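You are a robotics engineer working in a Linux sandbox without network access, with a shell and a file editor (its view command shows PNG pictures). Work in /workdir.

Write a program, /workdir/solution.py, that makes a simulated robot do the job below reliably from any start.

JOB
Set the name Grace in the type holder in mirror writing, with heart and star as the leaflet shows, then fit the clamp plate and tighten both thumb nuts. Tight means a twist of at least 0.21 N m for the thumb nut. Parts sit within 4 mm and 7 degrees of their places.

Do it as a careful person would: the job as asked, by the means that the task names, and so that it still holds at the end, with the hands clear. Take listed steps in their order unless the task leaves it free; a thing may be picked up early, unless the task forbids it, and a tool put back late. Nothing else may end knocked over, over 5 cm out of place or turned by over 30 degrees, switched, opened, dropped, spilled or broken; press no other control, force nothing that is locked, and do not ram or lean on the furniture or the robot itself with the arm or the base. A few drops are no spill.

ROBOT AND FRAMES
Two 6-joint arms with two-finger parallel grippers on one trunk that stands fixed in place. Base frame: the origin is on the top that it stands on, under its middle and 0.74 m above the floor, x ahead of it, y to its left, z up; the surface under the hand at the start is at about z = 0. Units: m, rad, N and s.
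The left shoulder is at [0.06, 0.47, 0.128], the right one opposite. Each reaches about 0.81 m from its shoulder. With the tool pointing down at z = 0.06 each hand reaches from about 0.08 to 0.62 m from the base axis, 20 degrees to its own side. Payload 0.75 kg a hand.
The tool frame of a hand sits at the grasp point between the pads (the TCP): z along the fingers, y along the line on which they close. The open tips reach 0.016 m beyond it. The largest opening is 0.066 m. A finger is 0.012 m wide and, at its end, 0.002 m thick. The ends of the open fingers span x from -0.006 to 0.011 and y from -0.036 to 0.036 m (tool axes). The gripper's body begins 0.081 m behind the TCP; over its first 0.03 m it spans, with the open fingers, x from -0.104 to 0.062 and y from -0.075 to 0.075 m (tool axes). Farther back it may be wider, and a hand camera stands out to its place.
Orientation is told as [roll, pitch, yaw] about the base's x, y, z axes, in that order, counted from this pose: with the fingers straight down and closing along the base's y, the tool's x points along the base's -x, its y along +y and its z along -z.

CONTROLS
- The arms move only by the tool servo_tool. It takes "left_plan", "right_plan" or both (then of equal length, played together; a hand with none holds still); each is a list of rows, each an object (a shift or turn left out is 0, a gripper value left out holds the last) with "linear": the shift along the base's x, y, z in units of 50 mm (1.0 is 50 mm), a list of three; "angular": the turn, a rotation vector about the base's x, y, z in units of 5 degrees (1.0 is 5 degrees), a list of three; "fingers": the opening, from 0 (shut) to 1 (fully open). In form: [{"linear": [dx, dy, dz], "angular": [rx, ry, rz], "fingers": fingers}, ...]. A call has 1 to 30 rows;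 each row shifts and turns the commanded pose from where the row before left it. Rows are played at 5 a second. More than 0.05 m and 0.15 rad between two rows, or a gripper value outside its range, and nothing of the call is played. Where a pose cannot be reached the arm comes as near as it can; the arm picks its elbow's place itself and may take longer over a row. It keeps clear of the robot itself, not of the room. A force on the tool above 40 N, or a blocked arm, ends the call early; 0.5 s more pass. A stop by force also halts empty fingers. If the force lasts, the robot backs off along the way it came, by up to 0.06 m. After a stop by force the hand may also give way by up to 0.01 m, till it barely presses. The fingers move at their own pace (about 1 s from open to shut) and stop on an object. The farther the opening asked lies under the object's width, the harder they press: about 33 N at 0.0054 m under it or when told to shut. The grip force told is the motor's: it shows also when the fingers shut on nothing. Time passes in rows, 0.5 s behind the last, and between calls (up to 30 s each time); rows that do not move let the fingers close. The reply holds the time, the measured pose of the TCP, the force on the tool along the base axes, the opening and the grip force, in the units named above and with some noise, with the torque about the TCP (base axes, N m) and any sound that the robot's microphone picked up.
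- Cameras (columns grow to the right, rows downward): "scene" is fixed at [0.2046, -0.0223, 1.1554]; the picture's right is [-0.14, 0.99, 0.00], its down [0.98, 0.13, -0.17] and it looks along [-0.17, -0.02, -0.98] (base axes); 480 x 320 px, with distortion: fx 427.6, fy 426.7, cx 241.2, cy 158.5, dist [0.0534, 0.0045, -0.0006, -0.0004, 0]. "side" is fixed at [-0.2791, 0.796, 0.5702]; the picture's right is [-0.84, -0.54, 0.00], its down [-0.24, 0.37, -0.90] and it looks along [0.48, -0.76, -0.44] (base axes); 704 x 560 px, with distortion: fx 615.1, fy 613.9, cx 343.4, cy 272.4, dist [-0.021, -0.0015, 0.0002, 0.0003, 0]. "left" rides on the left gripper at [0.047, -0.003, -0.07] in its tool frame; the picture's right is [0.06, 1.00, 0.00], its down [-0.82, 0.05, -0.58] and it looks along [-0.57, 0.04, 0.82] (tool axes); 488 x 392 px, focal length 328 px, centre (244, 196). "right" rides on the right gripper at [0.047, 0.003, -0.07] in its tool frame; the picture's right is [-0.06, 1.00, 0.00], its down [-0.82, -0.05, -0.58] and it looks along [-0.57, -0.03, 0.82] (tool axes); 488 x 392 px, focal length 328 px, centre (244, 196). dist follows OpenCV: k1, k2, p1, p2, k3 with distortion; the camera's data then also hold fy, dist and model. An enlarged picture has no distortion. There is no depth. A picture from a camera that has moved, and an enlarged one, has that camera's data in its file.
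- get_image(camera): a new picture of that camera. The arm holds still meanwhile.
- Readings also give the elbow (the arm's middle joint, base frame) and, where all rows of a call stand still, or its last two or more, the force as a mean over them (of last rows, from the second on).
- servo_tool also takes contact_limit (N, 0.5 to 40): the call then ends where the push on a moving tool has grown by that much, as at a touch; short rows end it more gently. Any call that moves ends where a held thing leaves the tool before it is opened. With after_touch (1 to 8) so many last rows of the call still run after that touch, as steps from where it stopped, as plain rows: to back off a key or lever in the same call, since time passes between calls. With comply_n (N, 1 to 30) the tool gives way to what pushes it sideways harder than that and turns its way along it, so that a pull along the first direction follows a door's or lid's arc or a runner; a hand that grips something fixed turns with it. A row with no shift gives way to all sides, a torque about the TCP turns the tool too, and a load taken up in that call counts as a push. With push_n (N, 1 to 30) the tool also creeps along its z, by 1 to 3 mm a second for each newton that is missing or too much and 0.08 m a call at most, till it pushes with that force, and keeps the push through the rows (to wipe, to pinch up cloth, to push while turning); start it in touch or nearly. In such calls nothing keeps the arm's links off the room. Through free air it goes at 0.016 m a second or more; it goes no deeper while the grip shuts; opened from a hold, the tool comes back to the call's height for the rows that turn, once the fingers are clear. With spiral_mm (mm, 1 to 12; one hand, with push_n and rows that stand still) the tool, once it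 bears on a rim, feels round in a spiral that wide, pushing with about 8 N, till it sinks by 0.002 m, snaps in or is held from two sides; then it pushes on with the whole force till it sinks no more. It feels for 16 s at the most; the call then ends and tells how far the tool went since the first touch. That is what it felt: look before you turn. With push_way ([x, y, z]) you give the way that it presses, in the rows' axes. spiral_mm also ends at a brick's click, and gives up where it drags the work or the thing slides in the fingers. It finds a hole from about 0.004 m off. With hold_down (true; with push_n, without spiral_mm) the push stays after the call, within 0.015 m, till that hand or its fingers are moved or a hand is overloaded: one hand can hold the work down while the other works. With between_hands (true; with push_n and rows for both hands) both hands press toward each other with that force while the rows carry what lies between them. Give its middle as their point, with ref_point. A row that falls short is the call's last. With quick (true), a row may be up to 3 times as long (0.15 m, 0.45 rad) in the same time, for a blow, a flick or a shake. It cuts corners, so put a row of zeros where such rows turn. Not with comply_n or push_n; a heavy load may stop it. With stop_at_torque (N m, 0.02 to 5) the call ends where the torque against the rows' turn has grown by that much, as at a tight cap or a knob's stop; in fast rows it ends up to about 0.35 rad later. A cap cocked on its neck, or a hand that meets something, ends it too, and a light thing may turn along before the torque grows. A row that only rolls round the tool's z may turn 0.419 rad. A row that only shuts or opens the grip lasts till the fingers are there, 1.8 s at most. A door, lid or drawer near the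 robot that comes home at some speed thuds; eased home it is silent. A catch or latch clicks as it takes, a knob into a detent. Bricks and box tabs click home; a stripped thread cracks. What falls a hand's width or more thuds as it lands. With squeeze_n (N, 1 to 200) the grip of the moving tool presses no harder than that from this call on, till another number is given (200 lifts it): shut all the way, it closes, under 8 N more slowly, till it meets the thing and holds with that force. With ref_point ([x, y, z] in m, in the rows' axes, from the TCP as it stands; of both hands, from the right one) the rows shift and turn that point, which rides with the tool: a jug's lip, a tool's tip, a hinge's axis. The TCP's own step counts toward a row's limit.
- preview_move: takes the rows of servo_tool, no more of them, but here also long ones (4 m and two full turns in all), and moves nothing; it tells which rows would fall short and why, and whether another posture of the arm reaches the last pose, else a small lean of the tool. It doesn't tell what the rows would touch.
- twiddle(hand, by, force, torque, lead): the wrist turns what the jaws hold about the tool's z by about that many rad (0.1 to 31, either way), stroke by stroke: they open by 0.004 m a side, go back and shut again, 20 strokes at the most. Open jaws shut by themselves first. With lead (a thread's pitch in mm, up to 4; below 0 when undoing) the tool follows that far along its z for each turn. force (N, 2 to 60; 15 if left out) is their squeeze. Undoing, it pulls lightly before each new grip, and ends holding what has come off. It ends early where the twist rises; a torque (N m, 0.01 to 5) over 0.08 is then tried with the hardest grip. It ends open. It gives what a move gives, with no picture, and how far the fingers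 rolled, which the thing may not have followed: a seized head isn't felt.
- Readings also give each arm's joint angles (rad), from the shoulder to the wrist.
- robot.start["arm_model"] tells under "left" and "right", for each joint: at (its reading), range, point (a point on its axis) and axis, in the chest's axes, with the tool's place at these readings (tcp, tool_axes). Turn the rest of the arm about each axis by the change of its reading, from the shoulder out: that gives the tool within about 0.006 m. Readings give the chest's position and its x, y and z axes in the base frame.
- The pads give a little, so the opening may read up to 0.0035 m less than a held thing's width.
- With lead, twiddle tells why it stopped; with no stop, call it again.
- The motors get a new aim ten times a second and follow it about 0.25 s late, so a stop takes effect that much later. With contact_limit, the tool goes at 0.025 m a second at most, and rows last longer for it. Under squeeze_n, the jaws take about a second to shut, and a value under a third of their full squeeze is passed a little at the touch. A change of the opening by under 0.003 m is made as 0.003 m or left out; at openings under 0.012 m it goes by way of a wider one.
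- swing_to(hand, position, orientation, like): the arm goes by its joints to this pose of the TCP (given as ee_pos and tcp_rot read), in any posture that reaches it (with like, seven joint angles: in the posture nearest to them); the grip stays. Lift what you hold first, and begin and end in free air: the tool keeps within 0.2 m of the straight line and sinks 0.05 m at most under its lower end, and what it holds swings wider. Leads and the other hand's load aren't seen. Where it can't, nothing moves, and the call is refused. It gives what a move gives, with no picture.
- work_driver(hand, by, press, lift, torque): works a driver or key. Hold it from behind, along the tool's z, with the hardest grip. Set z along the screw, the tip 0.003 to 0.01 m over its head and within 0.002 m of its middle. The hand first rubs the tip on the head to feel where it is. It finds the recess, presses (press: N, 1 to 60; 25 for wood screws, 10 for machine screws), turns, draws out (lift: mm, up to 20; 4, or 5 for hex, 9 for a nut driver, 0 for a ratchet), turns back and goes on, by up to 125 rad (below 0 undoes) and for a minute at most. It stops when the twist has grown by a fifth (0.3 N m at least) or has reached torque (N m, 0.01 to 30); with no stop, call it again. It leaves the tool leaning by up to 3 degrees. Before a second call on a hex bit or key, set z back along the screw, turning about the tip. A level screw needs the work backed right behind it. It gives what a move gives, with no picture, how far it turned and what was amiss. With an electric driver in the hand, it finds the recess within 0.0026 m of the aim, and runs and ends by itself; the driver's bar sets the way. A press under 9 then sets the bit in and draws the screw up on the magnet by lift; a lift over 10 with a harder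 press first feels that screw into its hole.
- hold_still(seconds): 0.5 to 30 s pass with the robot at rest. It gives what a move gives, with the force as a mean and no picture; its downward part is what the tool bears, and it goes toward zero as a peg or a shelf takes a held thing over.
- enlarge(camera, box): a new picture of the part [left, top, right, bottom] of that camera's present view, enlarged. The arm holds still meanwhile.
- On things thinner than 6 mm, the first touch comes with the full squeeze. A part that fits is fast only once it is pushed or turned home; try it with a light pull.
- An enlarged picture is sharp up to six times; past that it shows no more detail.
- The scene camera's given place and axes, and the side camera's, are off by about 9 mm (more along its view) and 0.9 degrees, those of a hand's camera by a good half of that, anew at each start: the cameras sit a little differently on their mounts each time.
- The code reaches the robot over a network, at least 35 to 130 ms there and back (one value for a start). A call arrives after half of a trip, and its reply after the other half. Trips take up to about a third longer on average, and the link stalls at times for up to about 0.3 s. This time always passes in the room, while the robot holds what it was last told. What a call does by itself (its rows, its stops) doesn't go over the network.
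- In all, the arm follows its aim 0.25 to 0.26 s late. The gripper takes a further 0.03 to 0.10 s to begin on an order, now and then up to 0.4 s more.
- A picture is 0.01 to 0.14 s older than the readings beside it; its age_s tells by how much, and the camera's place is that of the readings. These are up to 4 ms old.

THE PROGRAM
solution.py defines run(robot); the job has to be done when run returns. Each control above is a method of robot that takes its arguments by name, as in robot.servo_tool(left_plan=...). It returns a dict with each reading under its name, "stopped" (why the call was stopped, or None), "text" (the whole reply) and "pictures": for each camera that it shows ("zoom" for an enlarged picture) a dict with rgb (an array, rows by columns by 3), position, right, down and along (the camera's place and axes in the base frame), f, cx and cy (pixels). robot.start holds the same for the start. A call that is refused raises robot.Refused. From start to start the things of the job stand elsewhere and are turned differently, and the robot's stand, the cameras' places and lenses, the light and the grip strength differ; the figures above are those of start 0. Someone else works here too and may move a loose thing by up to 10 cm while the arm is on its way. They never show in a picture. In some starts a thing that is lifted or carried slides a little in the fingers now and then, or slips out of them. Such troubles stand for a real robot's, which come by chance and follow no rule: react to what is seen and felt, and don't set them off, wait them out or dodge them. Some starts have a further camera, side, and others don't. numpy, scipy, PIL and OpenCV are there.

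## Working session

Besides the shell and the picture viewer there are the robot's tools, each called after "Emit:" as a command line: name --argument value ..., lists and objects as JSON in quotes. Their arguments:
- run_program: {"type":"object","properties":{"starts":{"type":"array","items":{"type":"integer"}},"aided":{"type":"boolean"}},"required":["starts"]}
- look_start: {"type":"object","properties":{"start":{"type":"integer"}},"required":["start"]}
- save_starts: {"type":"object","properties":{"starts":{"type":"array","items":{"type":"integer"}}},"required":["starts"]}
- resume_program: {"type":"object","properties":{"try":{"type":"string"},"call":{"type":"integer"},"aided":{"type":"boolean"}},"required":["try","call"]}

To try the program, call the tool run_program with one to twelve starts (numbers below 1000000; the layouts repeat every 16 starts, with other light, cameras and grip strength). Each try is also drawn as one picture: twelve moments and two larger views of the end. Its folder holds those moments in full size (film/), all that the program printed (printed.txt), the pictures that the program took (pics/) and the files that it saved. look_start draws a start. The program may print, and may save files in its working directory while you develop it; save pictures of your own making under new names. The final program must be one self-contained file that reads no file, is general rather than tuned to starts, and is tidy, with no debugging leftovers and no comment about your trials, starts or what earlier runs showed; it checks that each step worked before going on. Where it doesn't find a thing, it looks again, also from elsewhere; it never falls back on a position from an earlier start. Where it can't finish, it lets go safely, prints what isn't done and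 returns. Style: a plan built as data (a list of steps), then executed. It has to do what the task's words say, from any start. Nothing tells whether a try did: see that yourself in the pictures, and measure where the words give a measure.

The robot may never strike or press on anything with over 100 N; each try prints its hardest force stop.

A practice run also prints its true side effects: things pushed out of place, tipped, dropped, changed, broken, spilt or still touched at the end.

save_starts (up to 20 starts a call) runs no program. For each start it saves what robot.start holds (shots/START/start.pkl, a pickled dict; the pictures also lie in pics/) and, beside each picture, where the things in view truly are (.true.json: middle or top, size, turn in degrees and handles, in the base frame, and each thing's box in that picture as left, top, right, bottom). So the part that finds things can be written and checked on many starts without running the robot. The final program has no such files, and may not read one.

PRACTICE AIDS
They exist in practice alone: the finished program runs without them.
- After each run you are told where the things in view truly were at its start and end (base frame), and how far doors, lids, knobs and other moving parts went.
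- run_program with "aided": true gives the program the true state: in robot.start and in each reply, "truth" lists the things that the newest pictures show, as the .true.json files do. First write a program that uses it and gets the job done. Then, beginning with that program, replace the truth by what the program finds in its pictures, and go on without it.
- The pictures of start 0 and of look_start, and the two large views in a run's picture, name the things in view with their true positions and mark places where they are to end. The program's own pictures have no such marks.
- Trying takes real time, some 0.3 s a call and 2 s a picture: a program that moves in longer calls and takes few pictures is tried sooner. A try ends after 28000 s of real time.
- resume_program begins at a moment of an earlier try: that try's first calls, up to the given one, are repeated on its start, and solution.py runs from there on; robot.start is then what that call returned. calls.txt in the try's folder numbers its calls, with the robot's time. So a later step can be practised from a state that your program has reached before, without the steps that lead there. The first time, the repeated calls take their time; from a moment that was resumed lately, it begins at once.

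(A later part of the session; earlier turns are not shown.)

```bash
cd /workdir && cat src/30_vision.py src/40_parts.py
```

```text
# ------------------------------------------------------------------ pictures

Fit = namedtuple("Fit", "pose share count information")


class View:
    """One picture as a pinhole camera. Poses given to it are in that camera's frame."""

    def __init__(self, shot):
        self.rgb, self.focal = shot["rgb"], shot["f"]
        self.centre = np.array([shot["cx"], shot["cy"]]) - 0.5
        if "dist" in shot:
            lens = [np.array([[shot["f"], 0, self.centre[0]], [0, f, self.centre[1]], [0, 0, 1]])
                    for f in (shot["fy"], shot["f"])]
            self.rgb = cv2.undistort(self.rgb, lens[0], np.array(shot["dist"], float), None, lens[1])
        self.told = frame(squared([shot["right"], shot["down"], shot["along"]]), shot["position"])
        self.image = cv2.GaussianBlur(self.rgb.astype(np.float32), (0, 0), 0.8)
        self.clear = np.zeros(self.rgb.shape[:2], np.uint8)
        self.clear[3:-3, 3:-3] = 1

    def project(self, points):
        return points[..., :2] / np.maximum(points[..., 2:], 5 * MM) * self.focal + self.centre

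    def blank(self, points):
        """Leave out the part of the picture that a convex body covers."""
        hull = cv2.convexHull(np.clip(self.project(points), -2e4, 2e4).astype(np.int32))
        cv2.fillConvexPoly(self.clear, hull, 0)
        cv2.polylines(self.clear, [hull], True, 0, 7)

    def sample(self, pixels, layer=None):
        pixels = np.clip(pixels, -9, 9999).astype(np.float32)
        return cv2.remap(self.image if layer is None else layer, pixels[..., 0], pixels[..., 1], cv2.INTER_LINEAR)

    def shows(self, pixels):
        cells = np.clip(np.round(pixels), 0, np.array(self.clear.shape[::-1]) - 1).astype(int)
        return self.clear[cells[..., 1], cells[..., 0]] > 0

    def trace(self, shape, pose, screens=()):
        """Index, pixel and outward normal of each edge point of the shape that this picture should show."""
        eye = invert(pose)[:3, 3]
        index = shape.visible(eye)
        points = apply(pose, shape.points[index])
        keep = self.shows(self.project(points))
        for other, place in screens:
            keep &= ~screened(apply(invert(place), points), invert(place)[:3, 3], other.blocks)
        index, points = index[keep], points[keep]
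        across = np.cross(shape.points[index] - eye, shape.ways[index])
        across *= np.sign((across * shape.second[index]).sum(1))[:, None]
        return index, self.project(points), unit((across @ pose[:3, :3].T)[:, :2])

    def edges_near(self, pixels, normals, tones, reach):
        """How far along each normal the clearest edge lies, and its strength."""
        steps = np.arange(-reach - 1, reach + 1.1, 0.5)
        line = pixels[:, None] + normals[:, None] * steps[:, None]
        aside = normals[:, None, ::-1] * (1.5, -1.5)
        colours = sum(self.sample(line + k * aside) for k in (-1, 0, 1)) / 3
        rise = colours[:, 2:] - colours[:, :-2]
        strength = np.where(tones.any(1)[:, None], np.einsum("ijk,ik->ij", rise, tones), np.linalg.norm(rise, axis=2))
        strength = strength / (colours.mean((1, 2))[:, None] + 40) * self.shows(line[:, 1:-1])
        before, peak, after = strength[:, :-2], strength[:, 1:-1], strength[:, 2:]
        merit = np.sqrt(np.maximum(peak, 0)) * (peak >= before) * (peak >= after)
        best = np.arange(len(pixels)), (merit * np.exp(-0.5 * (steps[2:-2] / reach) ** 2)).argmax(1)
        bend = np.minimum(before[best] - 2 * peak[best] + after[best], -1e-9)
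        return steps[2:-2][best[1]] + np.clip((before[best] - after[best]) / bend / 4, -0.5, 0.5), merit[best] ** 2

    def flatten(self, plane, size, grain):
        """The picture as it lies on the xy plane of a frame, and where it is clear."""
        cells = [(np.arange(n) - (n - 1) / 2) * grain for n in size]
        x, y = np.meshgrid(*cells)
        points = apply(plane, np.dstack([x, y, 0 * x]))
        pixels = self.project(points)
        blur = 0.4 * grain * self.focal / np.linalg.norm(plane[:3, 3])
        image = cv2.GaussianBlur(self.image, (0, 0), blur) if blur > 0.7 else self.image
        return self.sample(pixels, image), self.shows(pixels) & (points[..., 2] > 0)


FAINTEST_EDGE = 0.018


def fit(shape, view, guess, doubt, screens=(), reach=1.5 * MM, start=None):
    """Lay the shape's edges on those of the picture. `doubt` is the guess's covariance along the shape's own axes;
    `screens` are (shape, pose) pairs of things that may stand in front; `reach` is how far off the start may be."""
    pose, firmness = guess if start is None else start, np.linalg.inv(doubt)
    for stage in (1, 0.6, 0.35, 0.2, 0.1, 0):
        index, pixels, normals = view.trace(shape, pose, screens)
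        if len(index) < 12:
            return Fit(guess, 0.0, 0, np.zeros((6, 6)))
        own = shape.points[index]
        span = np.clip(stage * reach * view.focal / np.median(apply(pose, own)[:, 2]), 2, 30)
        offset, strength = view.edges_near(pixels, normals, shape.tone[index], round(span))
        lines = (normals * (pixels - view.centre)).sum(1) + offset
        weight = (strength > FAINTEST_EDGE) * np.minimum(strength / (4 * FAINTEST_EDGE), 1)
        for narrowing in (1, 0.6, 0.4, 0.3):
            points = apply(pose, own)
            along = (normals * points[:, :2]).sum(1) * view.focal / points[:, 2]
            slope = np.c_[normals * view.focal, -along] / points[:, 2:] @ pose[:3, :3]
            slope, miss = np.c_[slope, np.cross(own, slope)], lines - along
            trust = weight / (1 + (miss / (narrowing * span)) ** 2) ** 2 * min(1, 100 / len(own)) / (span / 2) ** 2
            information = slope.T * trust @ slope
            pull = slope.T @ (trust * miss) - firmness @ untwist(invert(guess) @ pose)
            pose = pose @ twist(np.linalg.solve(information + firmness, pull))
    count = int(((abs(miss) < 1) & (weight > 0)).sum())
    return Fit(pose, count / len(index), count, information)


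def edge_maps(colours, clear):
    """Direction of the edges in a flattened picture: as rise of brightness, and doubled for edges of any kind."""
    gx, gy = (cv2.Sobel(np.log(colours + 20), cv2.CV_32F, *order) / 8 for order in ((1, 0), (0, 1)))
    rise = np.dstack([gx.mean(2), gy.mean(2)])
    doubled = np.dstack([(gx * gx - gy * gy).mean(2), (2 * gx * gy).mean(2)])
    maps = np.dstack([rise / (np.linalg.norm(rise, axis=2, keepdims=True) + 0.04),
                      doubled / (np.linalg.norm(doubled, axis=2, keepdims=True) + 0.02 ** 2)])
    return maps * cv2.erode(clear.astype(np.uint8), np.ones((3, 3), np.uint8))[..., None]


def search(shape, view, guess, radius, variants, screens=(), keep=4):
    """The poses that match best when the variants of the guess slide over its plane by up to the radius."""
    plane = guess @ shift(z=shape.top)
    half = math.ceil(1.15 * shape.radius / shape.grain)
    slide = math.ceil(radius / shape.grain)
    maps = edge_maps(*view.flatten(plane, (2 * (half + slide) + 1,) * 2, shape.grain))
    eye, peaks = invert(plane)[:3, 3], []
    for pose in variants:
        index = shape.visible(invert(pose)[:3, 3])
        index = index[shape.points[index, 2] > shape.top - 0.3 * shape.radius]
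        for other, place in screens:
            index = index[~screened(apply(invert(place) @ pose, shape.points[index]), invert(place)[:3, 3], other.blocks)]
        onto = invert(plane) @ pose
        rays = apply(onto, shape.points[index]) - eye
        across = np.cross(rays, shape.ways[index] @ onto[:3, :3].T)
        nx, ny = unit(across[:, :2] * np.sign((across * (shape.second[index] @ onto[:3, :3].T)).sum(1))[:, None]).T
        sign = np.sign(shape.tone[index].sum(1))
        marks = np.c_[sign * nx, sign * ny, (sign == 0) * (nx * nx - ny * ny), (sign == 0) * 2 * nx * ny]
        cells = np.round((eye - rays * eye[2] / rays[:, 2:])[:, :2] / shape.grain).astype(int) + half
        inside = ((cells >= 0) & (cells <= 2 * half)).all(1)
        stencil = np.zeros((2 * half + 1, 2 * half + 1, 4), np.float32)
        np.add.at(stencil, (cells[inside, 1], cells[inside, 0]), marks[inside] / max(len(index), 1))
        scores = cv2.matchTemplate(maps, cv2.GaussianBlur(stencil, (0, 0), 0.7), cv2.TM_CCORR)
        for _ in range(2):
            _, score, _, cell = cv2.minMaxLoc(scores)
            peaks.append((score, plane @ shift(*(np.subtract(cell, slide) * shape.grain)) @ onto))
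            cv2.circle(scores, cell, 4, -1, -1)
    return sorted(peaks, key=lambda peak: -peak[0])[:keep]


def variants_of(shape, guess, turn, rise):
    """The guess turned about its z by up to `turn` and moved along the line of sight by up to `rise`."""
    def steps(limit, step):
        count = math.ceil(limit / step - 0.5)
        return np.linspace(-limit, limit, 2 * count + 1) if count > 0 else [0.0]
    fineness = 2.2 * shape.grain / shape.radius
    top = apply(guess, shape.top * Z)
    return [shift(*(unit(top) * depth)) @ guess @ spin(Z, angle)
            for angle in steps(turn, fineness) for depth in steps(rise, fineness * np.linalg.norm(top))]


def locate(shape, view, guess, doubt, screens=()):
    """The best fit of the shape anywhere that the doubt about the guess allows."""
    sigma = np.sqrt(np.diag(doubt))
    radius, starts = 3 * np.linalg.norm(sigma[:3]) / 1.4, [guess]
    if radius > 2.5 * shape.grain:
        variants = variants_of(shape, guess, min(2.5 * sigma[5], math.pi), 2 * sigma[2])
        starts += [pose for _, pose in search(shape, view, guess, radius, variants, screens)]
    reach = min(radius, 2.5 * shape.grain)
    return max((fit(shape, view, guess, doubt, screens, reach, start) for start in starts), key=lambda found: found.count)


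# ------------------------------------------------------------------ the parts

# Each type's face seen from above, in tenths of a millimetre: the outline, then its holes.
GLYPHS = {
    "A": "-16,82 -68,-67 -70,-69 -80,-72 -80,-81 -16,-82 -13,-79 -15,-72 -31,-69 -17,-30 -15,-28 37,-28 40,-29 "
         "52,-69 34,-72 34,-82 42,-82 80,-82 80,-72 69,-69 68,-66 16,81 / 10,54 13,51 33,-10 34,-14 -10,-14 "
         "-12,-12",
    "B": "66,82 -18,82 -36,77 -46,70 -51,64 -55,52 -55,33 -46,16 -30,6 -43,3 -58,-6 -65,-21 -66,-35 -64,-51 "
         "-59,-61 -49,-72 -36,-78 -16,-82 66,-80 66,-74 65,-71 50,-68 48,66 49,69 65,72 66,75 / 13,-2 15,-8 "
         "15,-65 11,-67 -17,-67 -25,-60 -30,-50 -32,-29 -29,-17 -24,-9 -13,-2 / -10,67 -1,68 14,68 15,14 13,12 "
         "-4,12 -11,14 -16,18 -20,26 -21,43 -19,59",
    "C": "-64,75 -67,71 -67,38 -65,35 -56,35 -54,59 -39,66 -17,69 0,66 12,60 21,50 28,33 30,17 31,-10 28,-31 "
         "21,-49 8,-62 -6,-68 -29,-68 -50,-61 -55,-56 -59,-32 -61,-30 -69,-31 -69,-71 -54,-76 -35,-80 -4,-82 "
         "21,-77 41,-67 59,-48 69,-20 69,9 66,27 62,41 53,56 37,71 10,81 -25,82",
    "E": "-54,81 -54,43 -52,40 -45,40 -41,65 -38,67 9,68 12,66 12,9 -22,9 -26,25 -35,26 -36,-24 -26,-24 -23,-7 "
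         "10,-6 12,-65 10,-68 -45,-67 -47,-64 -53,-36 -62,-36 -61,-80 -59,-82 61,-82 62,-78 62,-72 45,-69 "
         "45,67 62,72 62,80 60,82",
    "G": "-57,73 -57,70 -58,36 -48,36 -45,55 -42,59 -22,68 1,69 15,65 22,60 29,53 36,37 40,18 40,-11 35,-38 "
         "25,-56 13,-65 0,-68 -14,-68 -28,-64 -28,-22 -28,-19 -12,-16 -10,-14 -11,-7 -76,-6 -76,-16 -62,-19 "
         "-62,-71 -34,-79 5,-82 29,-78 50,-67 65,-49 73,-30 75,-14 76,3 73,26 68,41 59,57 40,73 17,81 0,82 "
         "-25,81",
    "K": "82,80 11,82 11,75 13,72 28,69 30,7 -33,68 -22,73 -22,81 -70,81 -70,72 -54,70 -15,31 -7,22 -69,-68 "
         "-82,-72 -82,-81 -35,-82 11,-13 18,-4 30,-15 29,-67 9,-72 9,-82 82,-82 82,-72 65,-69 64,-65 63,68 "
         "66,69 82,72",
    "R": "73,82 -6,82 -24,77 -39,68 -47,54 -50,40 -49,22 -42,3 -24,-10 -58,-69 -73,-72 -73,-81 -29,-82 5,-17 "
         "8,-13 21,-12 24,-14 24,-67 22,-69 7,-72 6,-80 9,-82 72,-82 72,-72 57,-69 56,67 58,69 72,72 / -8,65 "
         "3,68 22,68 24,66 24,3 21,1 -2,2 -10,7 -15,13 -18,29 -18,47 -15,58",
    "heart": "55,82 33,82 29,81 10,69 0,51 -2,53 -11,69 -30,82 -55,81 -71,69 -77,63 -85,38 -76,10 -57,-14 -12,-59 "
             "0,-79 13,-57 56,-15 77,9 85,39 77,65",
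    "star": "-89,20 -87,17 -40,-21 -56,-83 0,-50 55,-82 56,-79 41,-21 89,18 25,25 1,81 -2,78 -25,25",
}
TYPE_FOOT, TYPE_BODY, TYPE_SHOULDER, TYPE_NECK, TYPE_HEIGHT = np.multiply((26, 20.8, 7, 21.2, 23), MM)
HOLDER_SIZE, HOLDER_LEVEL = (231 * MM, 48.4 * MM), 26 * MM
SLOT_SIZE, SLOT_DEPTH = (127 * MM, 27.5 * MM), 8 * MM
STUD_OFFSET, STUD_RADIUS, STUD_HEIGHT = 97.5 * MM, 3 * MM, 16 * MM
PLATE_SIZE, PLATE_WINDOW, PLATE_HEIGHT = (230.7 * MM, 43.7 * MM), (129.6 * MM, 22.7 * MM), 5 * MM
NUT_RADIUS, NUT_HUB, NUT_HEIGHT = 14 * MM, 5 * MM, 16 * MM
CASE_SIZE, CASE_FLOOR = (190 * MM, 170 * MM), 5 * MM
FINGER_TIP, FINGER_MIDDLE = 16.75 * MM, 2.9 * MM


def type_shape(glyph):
    """Origin under the foot, x along the row, y toward the top of the letter."""
    loops = [np.array([corner.split(",") for corner in loop.split()], float) * MM / 10 for loop in glyph.split("/")]
    width = np.ptp(loops[0][:, 0]) + 2.6 * MM
    foot, body = oblong(width, TYPE_FOOT), oblong(width, TYPE_BODY)
    feet = prism(foot, 0, TYPE_SHOULDER, BRASS, MM)
    edges = [rim(loop, TYPE_HEIGHT, -BRASS, MM) for loop in loops]
    edges += [rim(oblong(width - 1.2 * MM, TYPE_BODY - 1.2 * MM), TYPE_NECK, INLAY, MM),
              uprights(body, TYPE_SHOULDER, TYPE_NECK, BRASS, MM),
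              feet[(feet[:, 2] < TYPE_SHOULDER) | (abs(feet[:, 1]) > TYPE_BODY / 2)]]
    shape = Shape(edges, [block(width, TYPE_FOOT, 0, TYPE_SHOULDER), block(width, TYPE_BODY, 0, TYPE_NECK)],
                  TYPE_HEIGHT, 0.6 * MM)
    shape.width = width
    return shape


def holder_shape():
    """Origin in the middle of the top face, x toward the handle."""
    edges = [rim(oblong(*HOLDER_SIZE), 0, ANY, 2 * MM), rim(oblong(*SLOT_SIZE)[::-1], 0, ANY, 1.5 * MM)]
    for x in (-STUD_OFFSET, STUD_OFFSET):
        edges.append(uprights(ring(STUD_RADIUS, x), MM, STUD_HEIGHT - MM, ANY, MM))
    return Shape(edges, walls(HOLDER_SIZE, SLOT_SIZE, -20 * MM, 0), 0, 1.5 * MM)


def plate_shape():
    """Origin in the middle of the lower face, x along its length."""
    sill = rim(oblong(*PLATE_WINDOW)[::-1], 0, DARK, 2 * MM, True, -Z)
    edges = [prism(oblong(*PLATE_SIZE), 0, PLATE_HEIGHT, DARK, 2 * MM), sill[abs(sill[:, 1]) < 10 * MM],
             rim(oblong(*PLATE_WINDOW)[::-1], PLATE_HEIGHT, ANY, 2 * MM)]
    edges += [rim(ring(3.7 * MM, x, 12)[::-1], PLATE_HEIGHT, ANY, 2 * MM) for x in (-STUD_OFFSET, STUD_OFFSET)]
    return Shape(edges, walls(PLATE_SIZE, PLATE_WINDOW, 0, PLATE_HEIGHT), PLATE_HEIGHT, 1.5 * MM)


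def nut_shape():
    """Origin under the hub."""
    chamfer = 0.7 * MM
    lobes, low, high = ring(1, corners=36) * np.tile([[NUT_RADIUS], [NUT_RADIUS - chamfer]], (18, 1)), NUT_HUB, NUT_HEIGHT
    edges = [rim(lobes, high - chamfer, DARK, MM, True), rim(lobes, low + chamfer, DARK, MM, True, -Z),
             uprights(ring(NUT_RADIUS - chamfer / 2), low + chamfer, high - chamfer, DARK, MM),
             rim(ring(3.3 * MM)[::-1], high, ANY, MM)]
    return Shape(edges, [block(18 * MM, 18 * MM, low, high)], high, 0.8 * MM)


def finger_shape(opening):
    """The outline of both fingers as their own camera sees it, in the tool's frame."""
    eye, edges = np.array([47, 0, -70]) * MM, []
    for side in (-1, 1):
        for start, end, outward, pitch in (((7, 0, 16.75), (-1, 0, 16.75), -side * Y, 0.5),
                                           ((-3, 0.25, 14.3), (-24.2, 6.15, -44), -side * Y, 2),
                                           ((8.5, 4.2, 12.4), (14.1, 15.9, -15), X + Z, 1.5)):
            a, b = (np.multiply(point, (MM, side * MM, MM)) + side * opening / 2 * Y for point in (start, end))
            normal = unit(np.cross(b - a, eye - a))
            facing = np.cross(normal, unit(b - a))
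            edges.append(edge(a, b, facing * np.sign(facing @ (eye - a)), normal * np.sign(normal @ outward),
                              DARK, False, pitch * MM))
    return Shape(edges)


def finger_bodies(opening):
    """Corners of the convex bodies that make up the fingers, in the tool's frame."""
    blade = [(7.9, 0, 17), (-2.1, 0, 17), (8.3, 3.8, 13.4), (-24, 6, -44), (18, 24, -34), (-24, 30, -44), (18, 6, -40)]
    root = [(x, y, z) for x in (-10, 23) for y in (5, 45) for z in (-37, -50)]
    return [np.multiply(body, (MM, side * MM, MM)) + side * opening / 2 * Y for side in (-1, 1) for body in (blade, root)]


TYPES = {name: type_shape(glyph) for name, glyph in GLYPHS.items()}
HOLDER, PLATE, NUT = holder_shape(), plate_shape(), nut_shape()
```

```bash
cd /workdir && cat src/50_map.py src/60_arm.py
```

```text
# ------------------------------------------------------------------ the map

# A picture, who took it, where its carrier was read to be, how that reading errs, and the camera's pose on it.
Sight = namedtuple("Sight", "view sensor reading lever mount")


class Map:
    """One Kalman filter over the poses of the things and the errors of the arms and cameras that see them."""

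    def __init__(self):
        self.slots, self.poses, self.shapes = {}, {}, {}
        self.errors, self.covariance = np.zeros(0), np.zeros((0, 0))

    def enter(self, name, covariance):
        """Give an entry this uncertainty, untied from all the others."""
        if name not in self.slots:
            self.slots[name] = len(self.errors) + np.arange(len(covariance))
            self.errors = np.r_[self.errors, np.zeros(len(covariance))]
            self.covariance = block_diag(self.covariance, covariance)
        self.fade(name, 0, covariance)

    def fade(self, name, kept, covariance):
        slot = self.slots[name]
        self.errors[slot] *= kept
        self.covariance[slot] *= kept
        self.covariance[:, slot] *= kept
        self.covariance[np.ix_(slot, slot)] += (1 - kept ** 2) * covariance

    def put(self, name, pose, doubt):
        self.poses[name] = pose
        self.enter(name, doubt)

    def error_of(self, sensor, lever):
        """How far the truth lies from a reading. The lever holds a matrix for each entry that it depends on."""
        return sum(matrix @ self.errors[self.slots[sensor, part]] for part, matrix in lever.items())

    def carrier(self, sight):
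        return moved(sight.reading, self.error_of(sight.sensor, sight.lever))

    def camera(self, sight):
        return self.carrier(sight) @ sight.mount

    def expect(self, name, sight):
        """The thing's pose before the camera, its uncertainty, and how it depends on the entries."""
        pose, carrier = self.poses[name], self.carrier(sight)
        along = np.kron(np.eye(2), pose[:3, :3].T)
        along[:3, 3:] = pose[:3, :3].T @ np.cross(np.eye(3), carrier[:3, 3] - pose[:3, 3])
        slope = np.zeros((6, len(self.errors)))
        slope[:, self.slots[name]] = np.eye(6)
        for part, matrix in sight.lever.items():
            slope[:, self.slots[sight.sensor, part]] = -along @ matrix
        doubt = slope @ self.covariance @ slope.T + spread(0.1, 0.15)
        return invert(carrier @ sight.mount) @ pose, doubt, slope

    def learn(self, name, sight, found):
        """Take in a fit that was made with the expected pose and its uncertainty."""
        guess, doubt, slope = self.expect(name, sight)
        tie = self.covariance @ slope.T
        self.errors += tie @ np.linalg.solve(doubt, untwist(invert(guess) @ found.pose))
        self.covariance -= tie @ np.linalg.solve(np.eye(6) + found.information @ doubt, found.information) @ tie.T
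        self.covariance = (self.covariance + self.covariance.T) / 2
        for thing in self.poses:
            self.poses[thing] = self.poses[thing] @ twist(self.errors[self.slots[thing]])
            self.errors[self.slots[thing]] = 0


# ------------------------------------------------------------------ the arms

DOWN = frame(np.diag([-1.0, 1.0, -1.0]))
JOINTS = [0, 1, 3, 4, 5, 6]
FRICTION_LAG, SMALLEST_TURN = np.array([2.7, 19, 5.5, 2.2, 3.5, 2]) * 1e-3, 1.5e-3
LOCAL_ERROR = spread(1, 0.3)
FULL_OPENING = 66 * MM
FAST, SLOW = 28 * MM, 6 * MM


class Trouble(Exception):
    """A step did not work as meant."""


class Arm:
    """An arm with its gripper and camera. Poses given to it are true ones, as far as the map knows them."""

    def __init__(self, robot, world, side):
        self.robot, self.world, self.side = robot, world, side
        model, chest = robot.start["arm_model"][side], np.array(robot.start["chest position"])
        self.zero, self.limits = np.array(model["at"])[JOINTS], np.array(model["range"])[JOINTS]
        self.pivots, self.axes = np.array(model["point"])[JOINTS] + chest, unit(np.array(model["axis"])[JOINTS])
        self.rest = frame(squared(model["tool_axes"]), model["tcp"] + chest)
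        self.shoulder = self.pivots[1] * (1, 1, 0)
        offsets, reach = np.diag((np.array([2, 1.5, 1.5, 3, 2.5, 2.5]) * DEG) ** 2), self.chain(self.zero)[1][:3]
        world.enter((side, "joints"), np.linalg.inv(np.linalg.inv(offsets) + reach.T @ reach / (5 * MM) ** 2))
        world.enter((side, "tool"), spread(3, 0.3))
        world.enter((side, "local"), LOCAL_ERROR)
        self.note(robot.start)
        self.command = self.reading
        self.told_mount = invert(self.reading) @ View(robot.start["pictures"][side]).told
        self.mount = self.told_mount
        self.load, self.hold = None, np.eye(4)

    def chain(self, angles):
        """The tool's pose at these joint angles, and its Jacobian."""
        turns = Rotation.from_rotvec(self.axes * (angles - self.zero)[:, None]).as_matrix()
        pose, axes, pivots = np.eye(4), [], []
        for turn, axis, pivot in zip(turns, self.axes, self.pivots):
            axes.append(pose[:3, :3] @ axis)
            pivots.append(apply(pose, pivot))
            pose = pose @ frame(turn, pivot - turn @ pivot)
        pose = pose @ self.rest
        return pose, np.c_[np.cross(axes, pose[:3, 3] - pivots), axes].T

    def lever(self, pose, jacobian):
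        return {"joints": jacobian, "tool": np.kron(np.eye(2), pose[:3, :3]), "local": np.eye(6)}

    def solve(self, pose, angles, true=True):
        """The joint readings, near the given ones, at which the tool has this true (or read) pose."""
        for _ in range(30):
            reading, jacobian = self.chain(angles)
            miss = gap(moved(reading, true * self.world.error_of(self.side, self.lever(reading, jacobian))), pose)
            step = np.linalg.solve(jacobian.T @ jacobian + 1e-6 * np.eye(6), jacobian.T @ miss)
            angles = angles + step * 0.3 / max(0.3, abs(step).max())
            if abs(step).max() < 1e-4:
                break
        return angles

    def note(self, reply):
        turn = Rotation.from_euler("xyz", reply[self.side + "_tcp_rot"]).as_matrix()
        self.reading = frame(turn, reply[self.side + "_ee_pos"]) @ DOWN
        self.angles = self.solve(self.reading, np.array(reply[self.side + "_joint angles"])[JOINTS], true=False)
        self.opening, self.force = reply[self.side + "_gripper_width"], np.array(reply[self.side + "_ft_force"])

    @property
    def pose(self):
        return moved(self.reading, self.world.error_of(self.side, self.lever(*self.chain(self.angles))))

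    def polar(self, pose):
        """Radius, bearing and height about the shoulder's axis, and the tool's turn relative to that bearing."""
        x, y, z = pose[:3, 3] - self.shoulder
        bearing = math.atan2(y, x)
        return np.r_[math.hypot(x, y), bearing, z, untwist(spin(Z, -bearing) @ pose @ DOWN)[3:]]

    def from_polar(self, polar):
        return level(self.shoulder, polar[1]) @ twist(np.r_[polar[0], 0, polar[2:]]) @ DOWN

    def path(self, poses, pace):
        """The pose for each row of a move through these poses, sweeping round the shoulder."""
        path = [self.pose]
        for pose in poses:
            start, end = self.polar(path[-1]), self.polar(pose)
            turn = np.linalg.norm(end[3:] - start[3:] + Z * (end[1] - start[1]))
            count = max(1, math.ceil(np.linalg.norm(gap(path[-1], pose)[:3]) / pace), math.ceil(turn / 0.12))
            path += [self.from_polar(polar) for polar in np.linspace(start, end, count + 1)[1:]]
        return path[1:]

    def move(self, *poses, pace=FAST, opening=None, touching=False, **options):
        """Go through the poses. Each joint is led by its lag, given time to arrive and then left slack.
        Raises Trouble if the robot ends the move early."""
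        before, aims, commands, heading = self.reading, [self.angles], [], np.zeros(6)
        for pose in self.path(poses, pace):
            aims.append(self.solve(pose, aims[-1]))
            change = np.clip((aims[-1] - aims[-2]) / SMALLEST_TURN, -1, 1)
            heading = np.where(change * heading > 0, np.clip(heading + change, -1, 1), change)
            commands.append(aims[-1] + FRICTION_LAG * heading)
        commands += [commands[-1]] * (2 if pace > SLOW else 1) + [aims[-1]]
        rows = []
        for angles in commands:
            step = gap(self.command, self.chain(angles)[0])
            parts = math.ceil(max(np.linalg.norm(step[:3]) / 0.048, np.linalg.norm(step[3:]) / 0.148, 1))
            rows += [row_of(step / parts, opening)] * parts
            self.command = moved(self.command, step)
        stopped = self.play(rows, **options)
        miss = gap(self.command, self.reading)
        if stopped or not touching:
            astray = stopped or np.linalg.norm(miss[:3]) > 4 * MM or np.linalg.norm(miss[3:]) > 0.7 * DEG
            self.command = moved(self.command, miss * (1 if astray else 0.5))
        way = gap(before, self.reading)
        kept = math.exp(-np.linalg.norm(way[:3]) / 0.4 - np.linalg.norm(way[3:]) / 3)
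        self.world.fade((self.side, "local"), kept, LOCAL_ERROR)
        if stopped:
            raise Trouble(f"the {self.side} arm was stopped: {stopped}")

    def play(self, rows, **options):
        for first in range(0, len(rows), 30):
            reply = self.robot.servo_tool(**{self.side + "_plan": rows[first:first + 30]}, **options)
            self.note(reply)
            if reply["stopped"]:
                return reply["stopped"]
        return None

    def grip(self, opening, **options):
        self.play([row_of(np.zeros(6), opening)], **options)

    def look(self):
        view = View(self.robot.get_image(camera=self.side)["pictures"][self.side])
        self.reading = view.told @ invert(self.told_mount)
        self.angles = self.solve(self.reading, self.angles, true=False)
        for body in finger_bodies(self.opening):
            view.blank(apply(invert(self.mount), body))
        return Sight(view, self.side, self.reading, self.lever(*self.chain(self.angles)), self.mount)

    def calibrate(self):
        """Find how the camera sits on the hand from the outline of the fingers. Tells whether that worked."""
        view, fingers = View(self.robot.get_image(camera=self.side)["pictures"][self.side]), finger_shape(self.opening)
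        told = invert(self.told_mount)
        found = max((fit(fingers, view, told, spread(6, 0.35), reach=7 * MM, start=shift(x * MM, y * MM) @ told)
                     for x in (-6, 0, 6) for y in (-6, 0, 6)), key=lambda found: found.count)
        self.mount = invert(found.pose)
        return found.share > 0.8


def row_of(step, opening=None):
    row = {"linear": (step[:3] / 0.05).tolist(), "angular": (step[3:] / (5 * DEG)).tolist()}
    return row if opening is None else {**row, "fingers": min(1.0, opening / FULL_OPENING)}
```

```bash
cd /workdir && cat src/80_job.py dev/aid.py dev/tail.py
```

```text
# ------------------------------------------------------------------ the job

ROW = ["star", "E", "C", "A", "R", "G", "heart"]
TRAVEL_LEVEL = 58 * MM
REACH = 0.56
HALF_TURN = spin(Z, math.pi)


def within(miss, xyz, rpy):
    return (abs(miss) <= np.sqrt(np.diag(spread(xyz, rpy)))).all()


class Job:
    def __init__(self, robot):
        self.robot, self.world = robot, Map()
        self.left, self.right = (Arm(robot, self.world, side) for side in ("left", "right"))
        self.placed = []

    # -------------------------------------------------------------- seeing

    def screens(self, arm, sight, name):
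        """The things that may hide part of the named one."""
        world, eye = self.world, invert(self.world.camera(sight))
        others = [(world.shapes[other], eye @ world.poses[other]) for other in ["holder"] + self.placed if other != name]
        if arm.load not in (None, name):
            others.append((world.shapes[arm.load], invert(arm.mount) @ arm.hold))
        return others

    def see(self, arm, sight, name):
        """Find the thing in this picture and enter that in the map. Tells whether it was there."""
        shape = self.world.shapes[name]
        guess, doubt, _ = self.world.expect(name, sight)
        found = locate(shape, sight.view, guess, doubt, self.screens(arm, sight, name))
        if found.share < 0.55 or found.count < 40:
            return False
        self.world.learn(name, sight, found)
        return True

    def see_load(self, arm, sight):
        """Find how the load sits between the fingers."""
        shape, guess = self.world.shapes[arm.load], invert(arm.mount) @ arm.hold
        for slack in (0.4, 2.5):
            found = locate(shape, sight.view, guess, spread(np.multiply((1, 0.5, 1), slack), (1, 2 * slack + 1, 1)))
            if found.share > 0.65:
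                arm.hold = arm.mount @ found.pose
                return
        raise Trouble(f"{arm.load} is not seen in the hand")

    def watch(self, arm, marks):
        sight = arm.look()
        if arm.load:
            self.see_load(arm, sight)
        seen = [self.see(arm, sight, name) for name in marks]
        if marks and not seen[0]:
            raise Trouble(f"{marks[0]} is not seen")

    # -------------------------------------------------------------- moving

    def steer(self, arm, marks, goal, xyz, rpy):
        """Look and correct till the load, or the empty tool, has this pose relative to the first mark."""
        for _ in range(8):
            self.watch(arm, marks)
            target = self.world.poses[marks[0]] @ goal
            if within(untwist(invert(target) @ arm.pose @ arm.hold), xyz, rpy):
                return
            arm.move(target @ invert(arm.hold), pace=SLOW)
        raise Trouble(f"the {arm.side} hand does not come to rest over {marks[0]}")

    def travel(self, arm, pose, opening=None):
        """Go up, across and down to this pose of the tool."""
        lowest = TRAVEL_LEVEL + (abs(arm.hold[2, 3]) if arm.load else FINGER_TIP)
        above = [shift(z=max(0, lowest - end[2, 3])) @ end for end in (arm.pose, pose)]
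        arm.move(*above, pose, opening=opening)

    def park(self, arm):
        radius, bearing = (0.22, -30 * DEG) if arm is self.left else (0.2, 75 * DEG)
        self.travel(arm, arm.from_polar(np.array([radius, bearing, 0.12, 0, 0, 0])))

    def reaches(self, arm, pose):
        return arm.polar(pose)[0] < REACH

    def pick(self, arm, name, grasp, width, height, opening):
        """Take a thing with the tool at `grasp` in its frame."""
        world = self.world
        clear = height + FINGER_TIP - grasp[2, 3]
        self.travel(arm, world.poses[name] @ shift(z=clear + 45 * MM) @ grasp, opening)
        self.watch(arm, [name])
        hover = shift(z=clear + 5 * MM) @ grasp
        arm.move(world.poses[name] @ hover)
        self.steer(arm, [name], hover, (2, 2.5, 4), 2)
        arm.move(world.poses[name] @ grasp, pace=SLOW)
        self.steer(arm, [name], grasp, (1.2, 1.2, 1.5), 1.5)
        hold = invert(arm.pose) @ world.poses[name]
        arm.grip(0)
        if not width - 4.5 * MM < arm.opening < width + 1.5 * MM:
            raise Trouble(f"the fingers did not close on {name}")
        arm.load, arm.hold = name, shift(y=-hold[1, 3]) @ hold
        arm.move(shift(z=10 * MM) @ arm.pose, pace=SLOW)
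        self.watch(arm, [])

    def release(self, arm, opening, pose, doubt):
        """Let go of the load, which is then expected at this pose, and lift the hand."""
        name = arm.load
        arm.grip(opening)
        arm.load, arm.hold = None, np.eye(4)
        self.world.put(name, pose, doubt)
        arm.move(shift(z=30 * MM) @ arm.pose, pace=2 * SLOW)

    # -------------------------------------------------------------- types

    def pick_type(self, arm, name):
        pose = self.world.poses[name]
        grasp = DOWN @ shift(x=-1 * MM, z=-11 * MM - FINGER_TIP)
        grasp = min((grasp, HALF_TURN @ grasp), key=lambda way: abs(arm.polar(pose @ way)[5])) if arm is self.left else HALF_TURN @ grasp
        self.pick(arm, name, grasp, TYPE_BODY, TYPE_HEIGHT, 40 * MM)

    def bring_type(self, name):
        """Move a type that only the left hand reaches to where the right one reaches it too."""
        arm = self.left
        if self.reaches(self.right, self.world.poses[name]):
            return
        self.park(self.right)
        self.pick_type(arm, name)
        spot = self.free_spot()
        self.travel(arm, shift(z=12 * MM) @ spot @ invert(arm.hold))
        self.watch(arm, [])
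        for depth in (3, 7, 11):
            arm.move(shift(z=-depth * MM) @ spot @ invert(arm.hold), pace=SLOW, touching=True)
            print("stage", mmdeg(gap(spot, arm.pose @ arm.hold)), arm.force)
            if (arm.pose @ arm.hold)[2, 3] > -(depth - 2.5) * MM:
                break
        self.release(arm, 36 * MM, spot, spread((5, 5, 0.2), (0.1, 0.1, 3)))
        self.park(arm)

    def set_type(self, name):
        arm, world = self.right, self.world
        index, width = ROW.index(name), TYPES[name].width
        self.pick_type(arm, name)
        edge_x = sum(TYPES[other].width for other in ROW[:index]) - SLOT_SIZE[0] / 2
        play = min(2.5 * MM, (SLOT_SIZE[0] / 2 - edge_x - width) / 2)
        x = edge_x + width / 2
        marks = ["holder"] + self.placed[-1:]
        self.travel(arm, world.poses["holder"] @ shift(x + 5 * MM, 0, 30 * MM) @ invert(arm.hold))
        self.steer(arm, marks, shift(x + 5 * MM, 0, 25 * MM), (2.5, 3, 6), 2)
        self.steer(arm, marks, shift(x + 3.5 * MM, 0, 6 * MM), (2, 2, 2), 1)
        for _ in range(4):
            self.steer(arm, marks, shift(x + play, 0, 2 * MM), (max(0.4, play / MM / 2), 0.45, 1.2), 1)
            arm.move(world.poses["holder"] @ shift(x + play, 0, -SLOT_DEPTH - 2 * MM) @ invert(arm.hold), pace=SLOW / 2, touching=True)
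            self.watch(arm, marks)
            now = invert(world.poses["holder"]) @ arm.pose @ arm.hold
            print("down", name, mmdeg(untwist(shift(-x, 0, SLOT_DEPTH) @ now)), arm.force)
            if now[2, 3] < 2.5 * MM - SLOT_DEPTH:
                break
        else:
            raise Trouble(f"{name} does not go into the slot")
        arm.move(world.poses["holder"] @ shift(x - 2 * MM, 0, -SLOT_DEPTH) @ invert(arm.hold), pace=SLOW / 3, touching=True)
        self.watch(arm, marks)
        now = invert(world.poses["holder"]) @ arm.pose @ arm.hold
        print("slid", name, mmdeg(untwist(shift(-x, 0, SLOT_DEPTH) @ now)), arm.force)
        self.release(arm, 30 * MM, world.poses["holder"] @ shift(now[0, 3], now[1, 3], -SLOT_DEPTH), spread((0.7, 0.7, 0.5), (0.5, 0.5, 1.5)))
        self.placed.append(name)
        self.watch(arm, ["holder", name])
        print("set", name, mmdeg(untwist(shift(-x, 0, SLOT_DEPTH) @ invert(world.poses["holder"]) @ world.poses[name])))

NAMES={'star type':'star','heart type':'heart',**{f'letter {c.lower()} type':c for c in 'ABCEGKR'}}
def aided(job):
    w=job.world; T=job.robot.start['truth']; job.obst=[]; job.nuts=[]
    for t in T:
        n=t['name']; c=np.array(t['centre']); yaw=(t.get('yaw') or 0)*DEG
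        if n in NAMES: w.shapes[NAMES[n]]=TYPES[NAMES[n]]; w.put(NAMES[n],level((*c[:2],CASE_FLOOR),yaw),spread((6,6,.3),(.1,.1,3)))
        if n=='type holder': w.shapes['holder']=HOLDER; w.put('holder',level((c[0],c[1]+.0625,HOLDER_LEVEL),yaw),spread((6,6,.3),(.1,.1,1)))
        if n=='clamp plate': w.shapes['plate']=PLATE; w.put('plate',level(c-Z*.0025,yaw),spread((6,6,2),(3,3,3)))
        if n=='thumb nut': job.nuts.append(c)
        if n not in NAMES:
            sz=t['size']; job.obst+=[apply(level(c,yaw),(a*sz[0],b*sz[1],0))[:2] for a in np.linspace(-.5,.5,15) for b in np.linspace(-.5,.5,15)]
    job.obst=np.array(job.obst)


# ---- dev only
import pickle as _pickle, time as _time, traceback as _tb
np.set_printoptions(precision=2, suppress=True, linewidth=200)
def mmdeg(v): return np.r_[v[:3]*1e3, np.degrees(v[3:])]
class _Log:
    def __init__(s, robot):
        s.r=robot; s.log=[('start',{},s.strip(robot.start))]; s.start=robot.start; s.Refused=robot.Refused; s.notes=[]; s.last=robot.start
    def strip(s, r):
        d=dict(r); d['pictures']={c:{k:v for k,v in p.items() if k!='rgb'} for c,p in r.get('pictures',{}).items()}; return d
    def __getattr__(s, name):
        def f(**k):
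            try: r=getattr(s.r,name)(**k)
            except s.Refused as e:
                s.log.append((name,k,{'refused':str(e)})); raise
            s.log.append((name,k,s.strip(r)))
            if 'time' in r: s.last=r
            return r
        return f
    def save(s): _pickle.dump((s.log,s.notes),open('log.pkl','wb'))
_locate=locate
def locate(shape,view,guess,doubt,screens=()):
    t=_time.process_time(); f=_locate(shape,view,guess,doubt,screens)
    nm=lambda sh:next(k for k,v in {**TYPES,**{k:v for k,v in globals().items() if isinstance(v,Shape)}}.items() if v is sh)
    LOG.notes.append(dict(kind='fit',call=len(LOG.log)-1,shape=nm(shape),guess=guess,doubt=doubt,fit=tuple(f),screens=[(nm(a),b) for a,b in screens],clear=cv2.imencode('.png',view.clear)[1],cpu=_time.process_time()-t))
    return f
_run=run
def run(robot):
    global LOG
    LOG=_Log(robot)
    try: _run(LOG)
    except Exception: print(_tb.format_exc())
    finally:
        LOG.save(); print('calls',len(LOG.log),'time',LOG.last['time'],'cpu',round(_time.process_time(),1))
```

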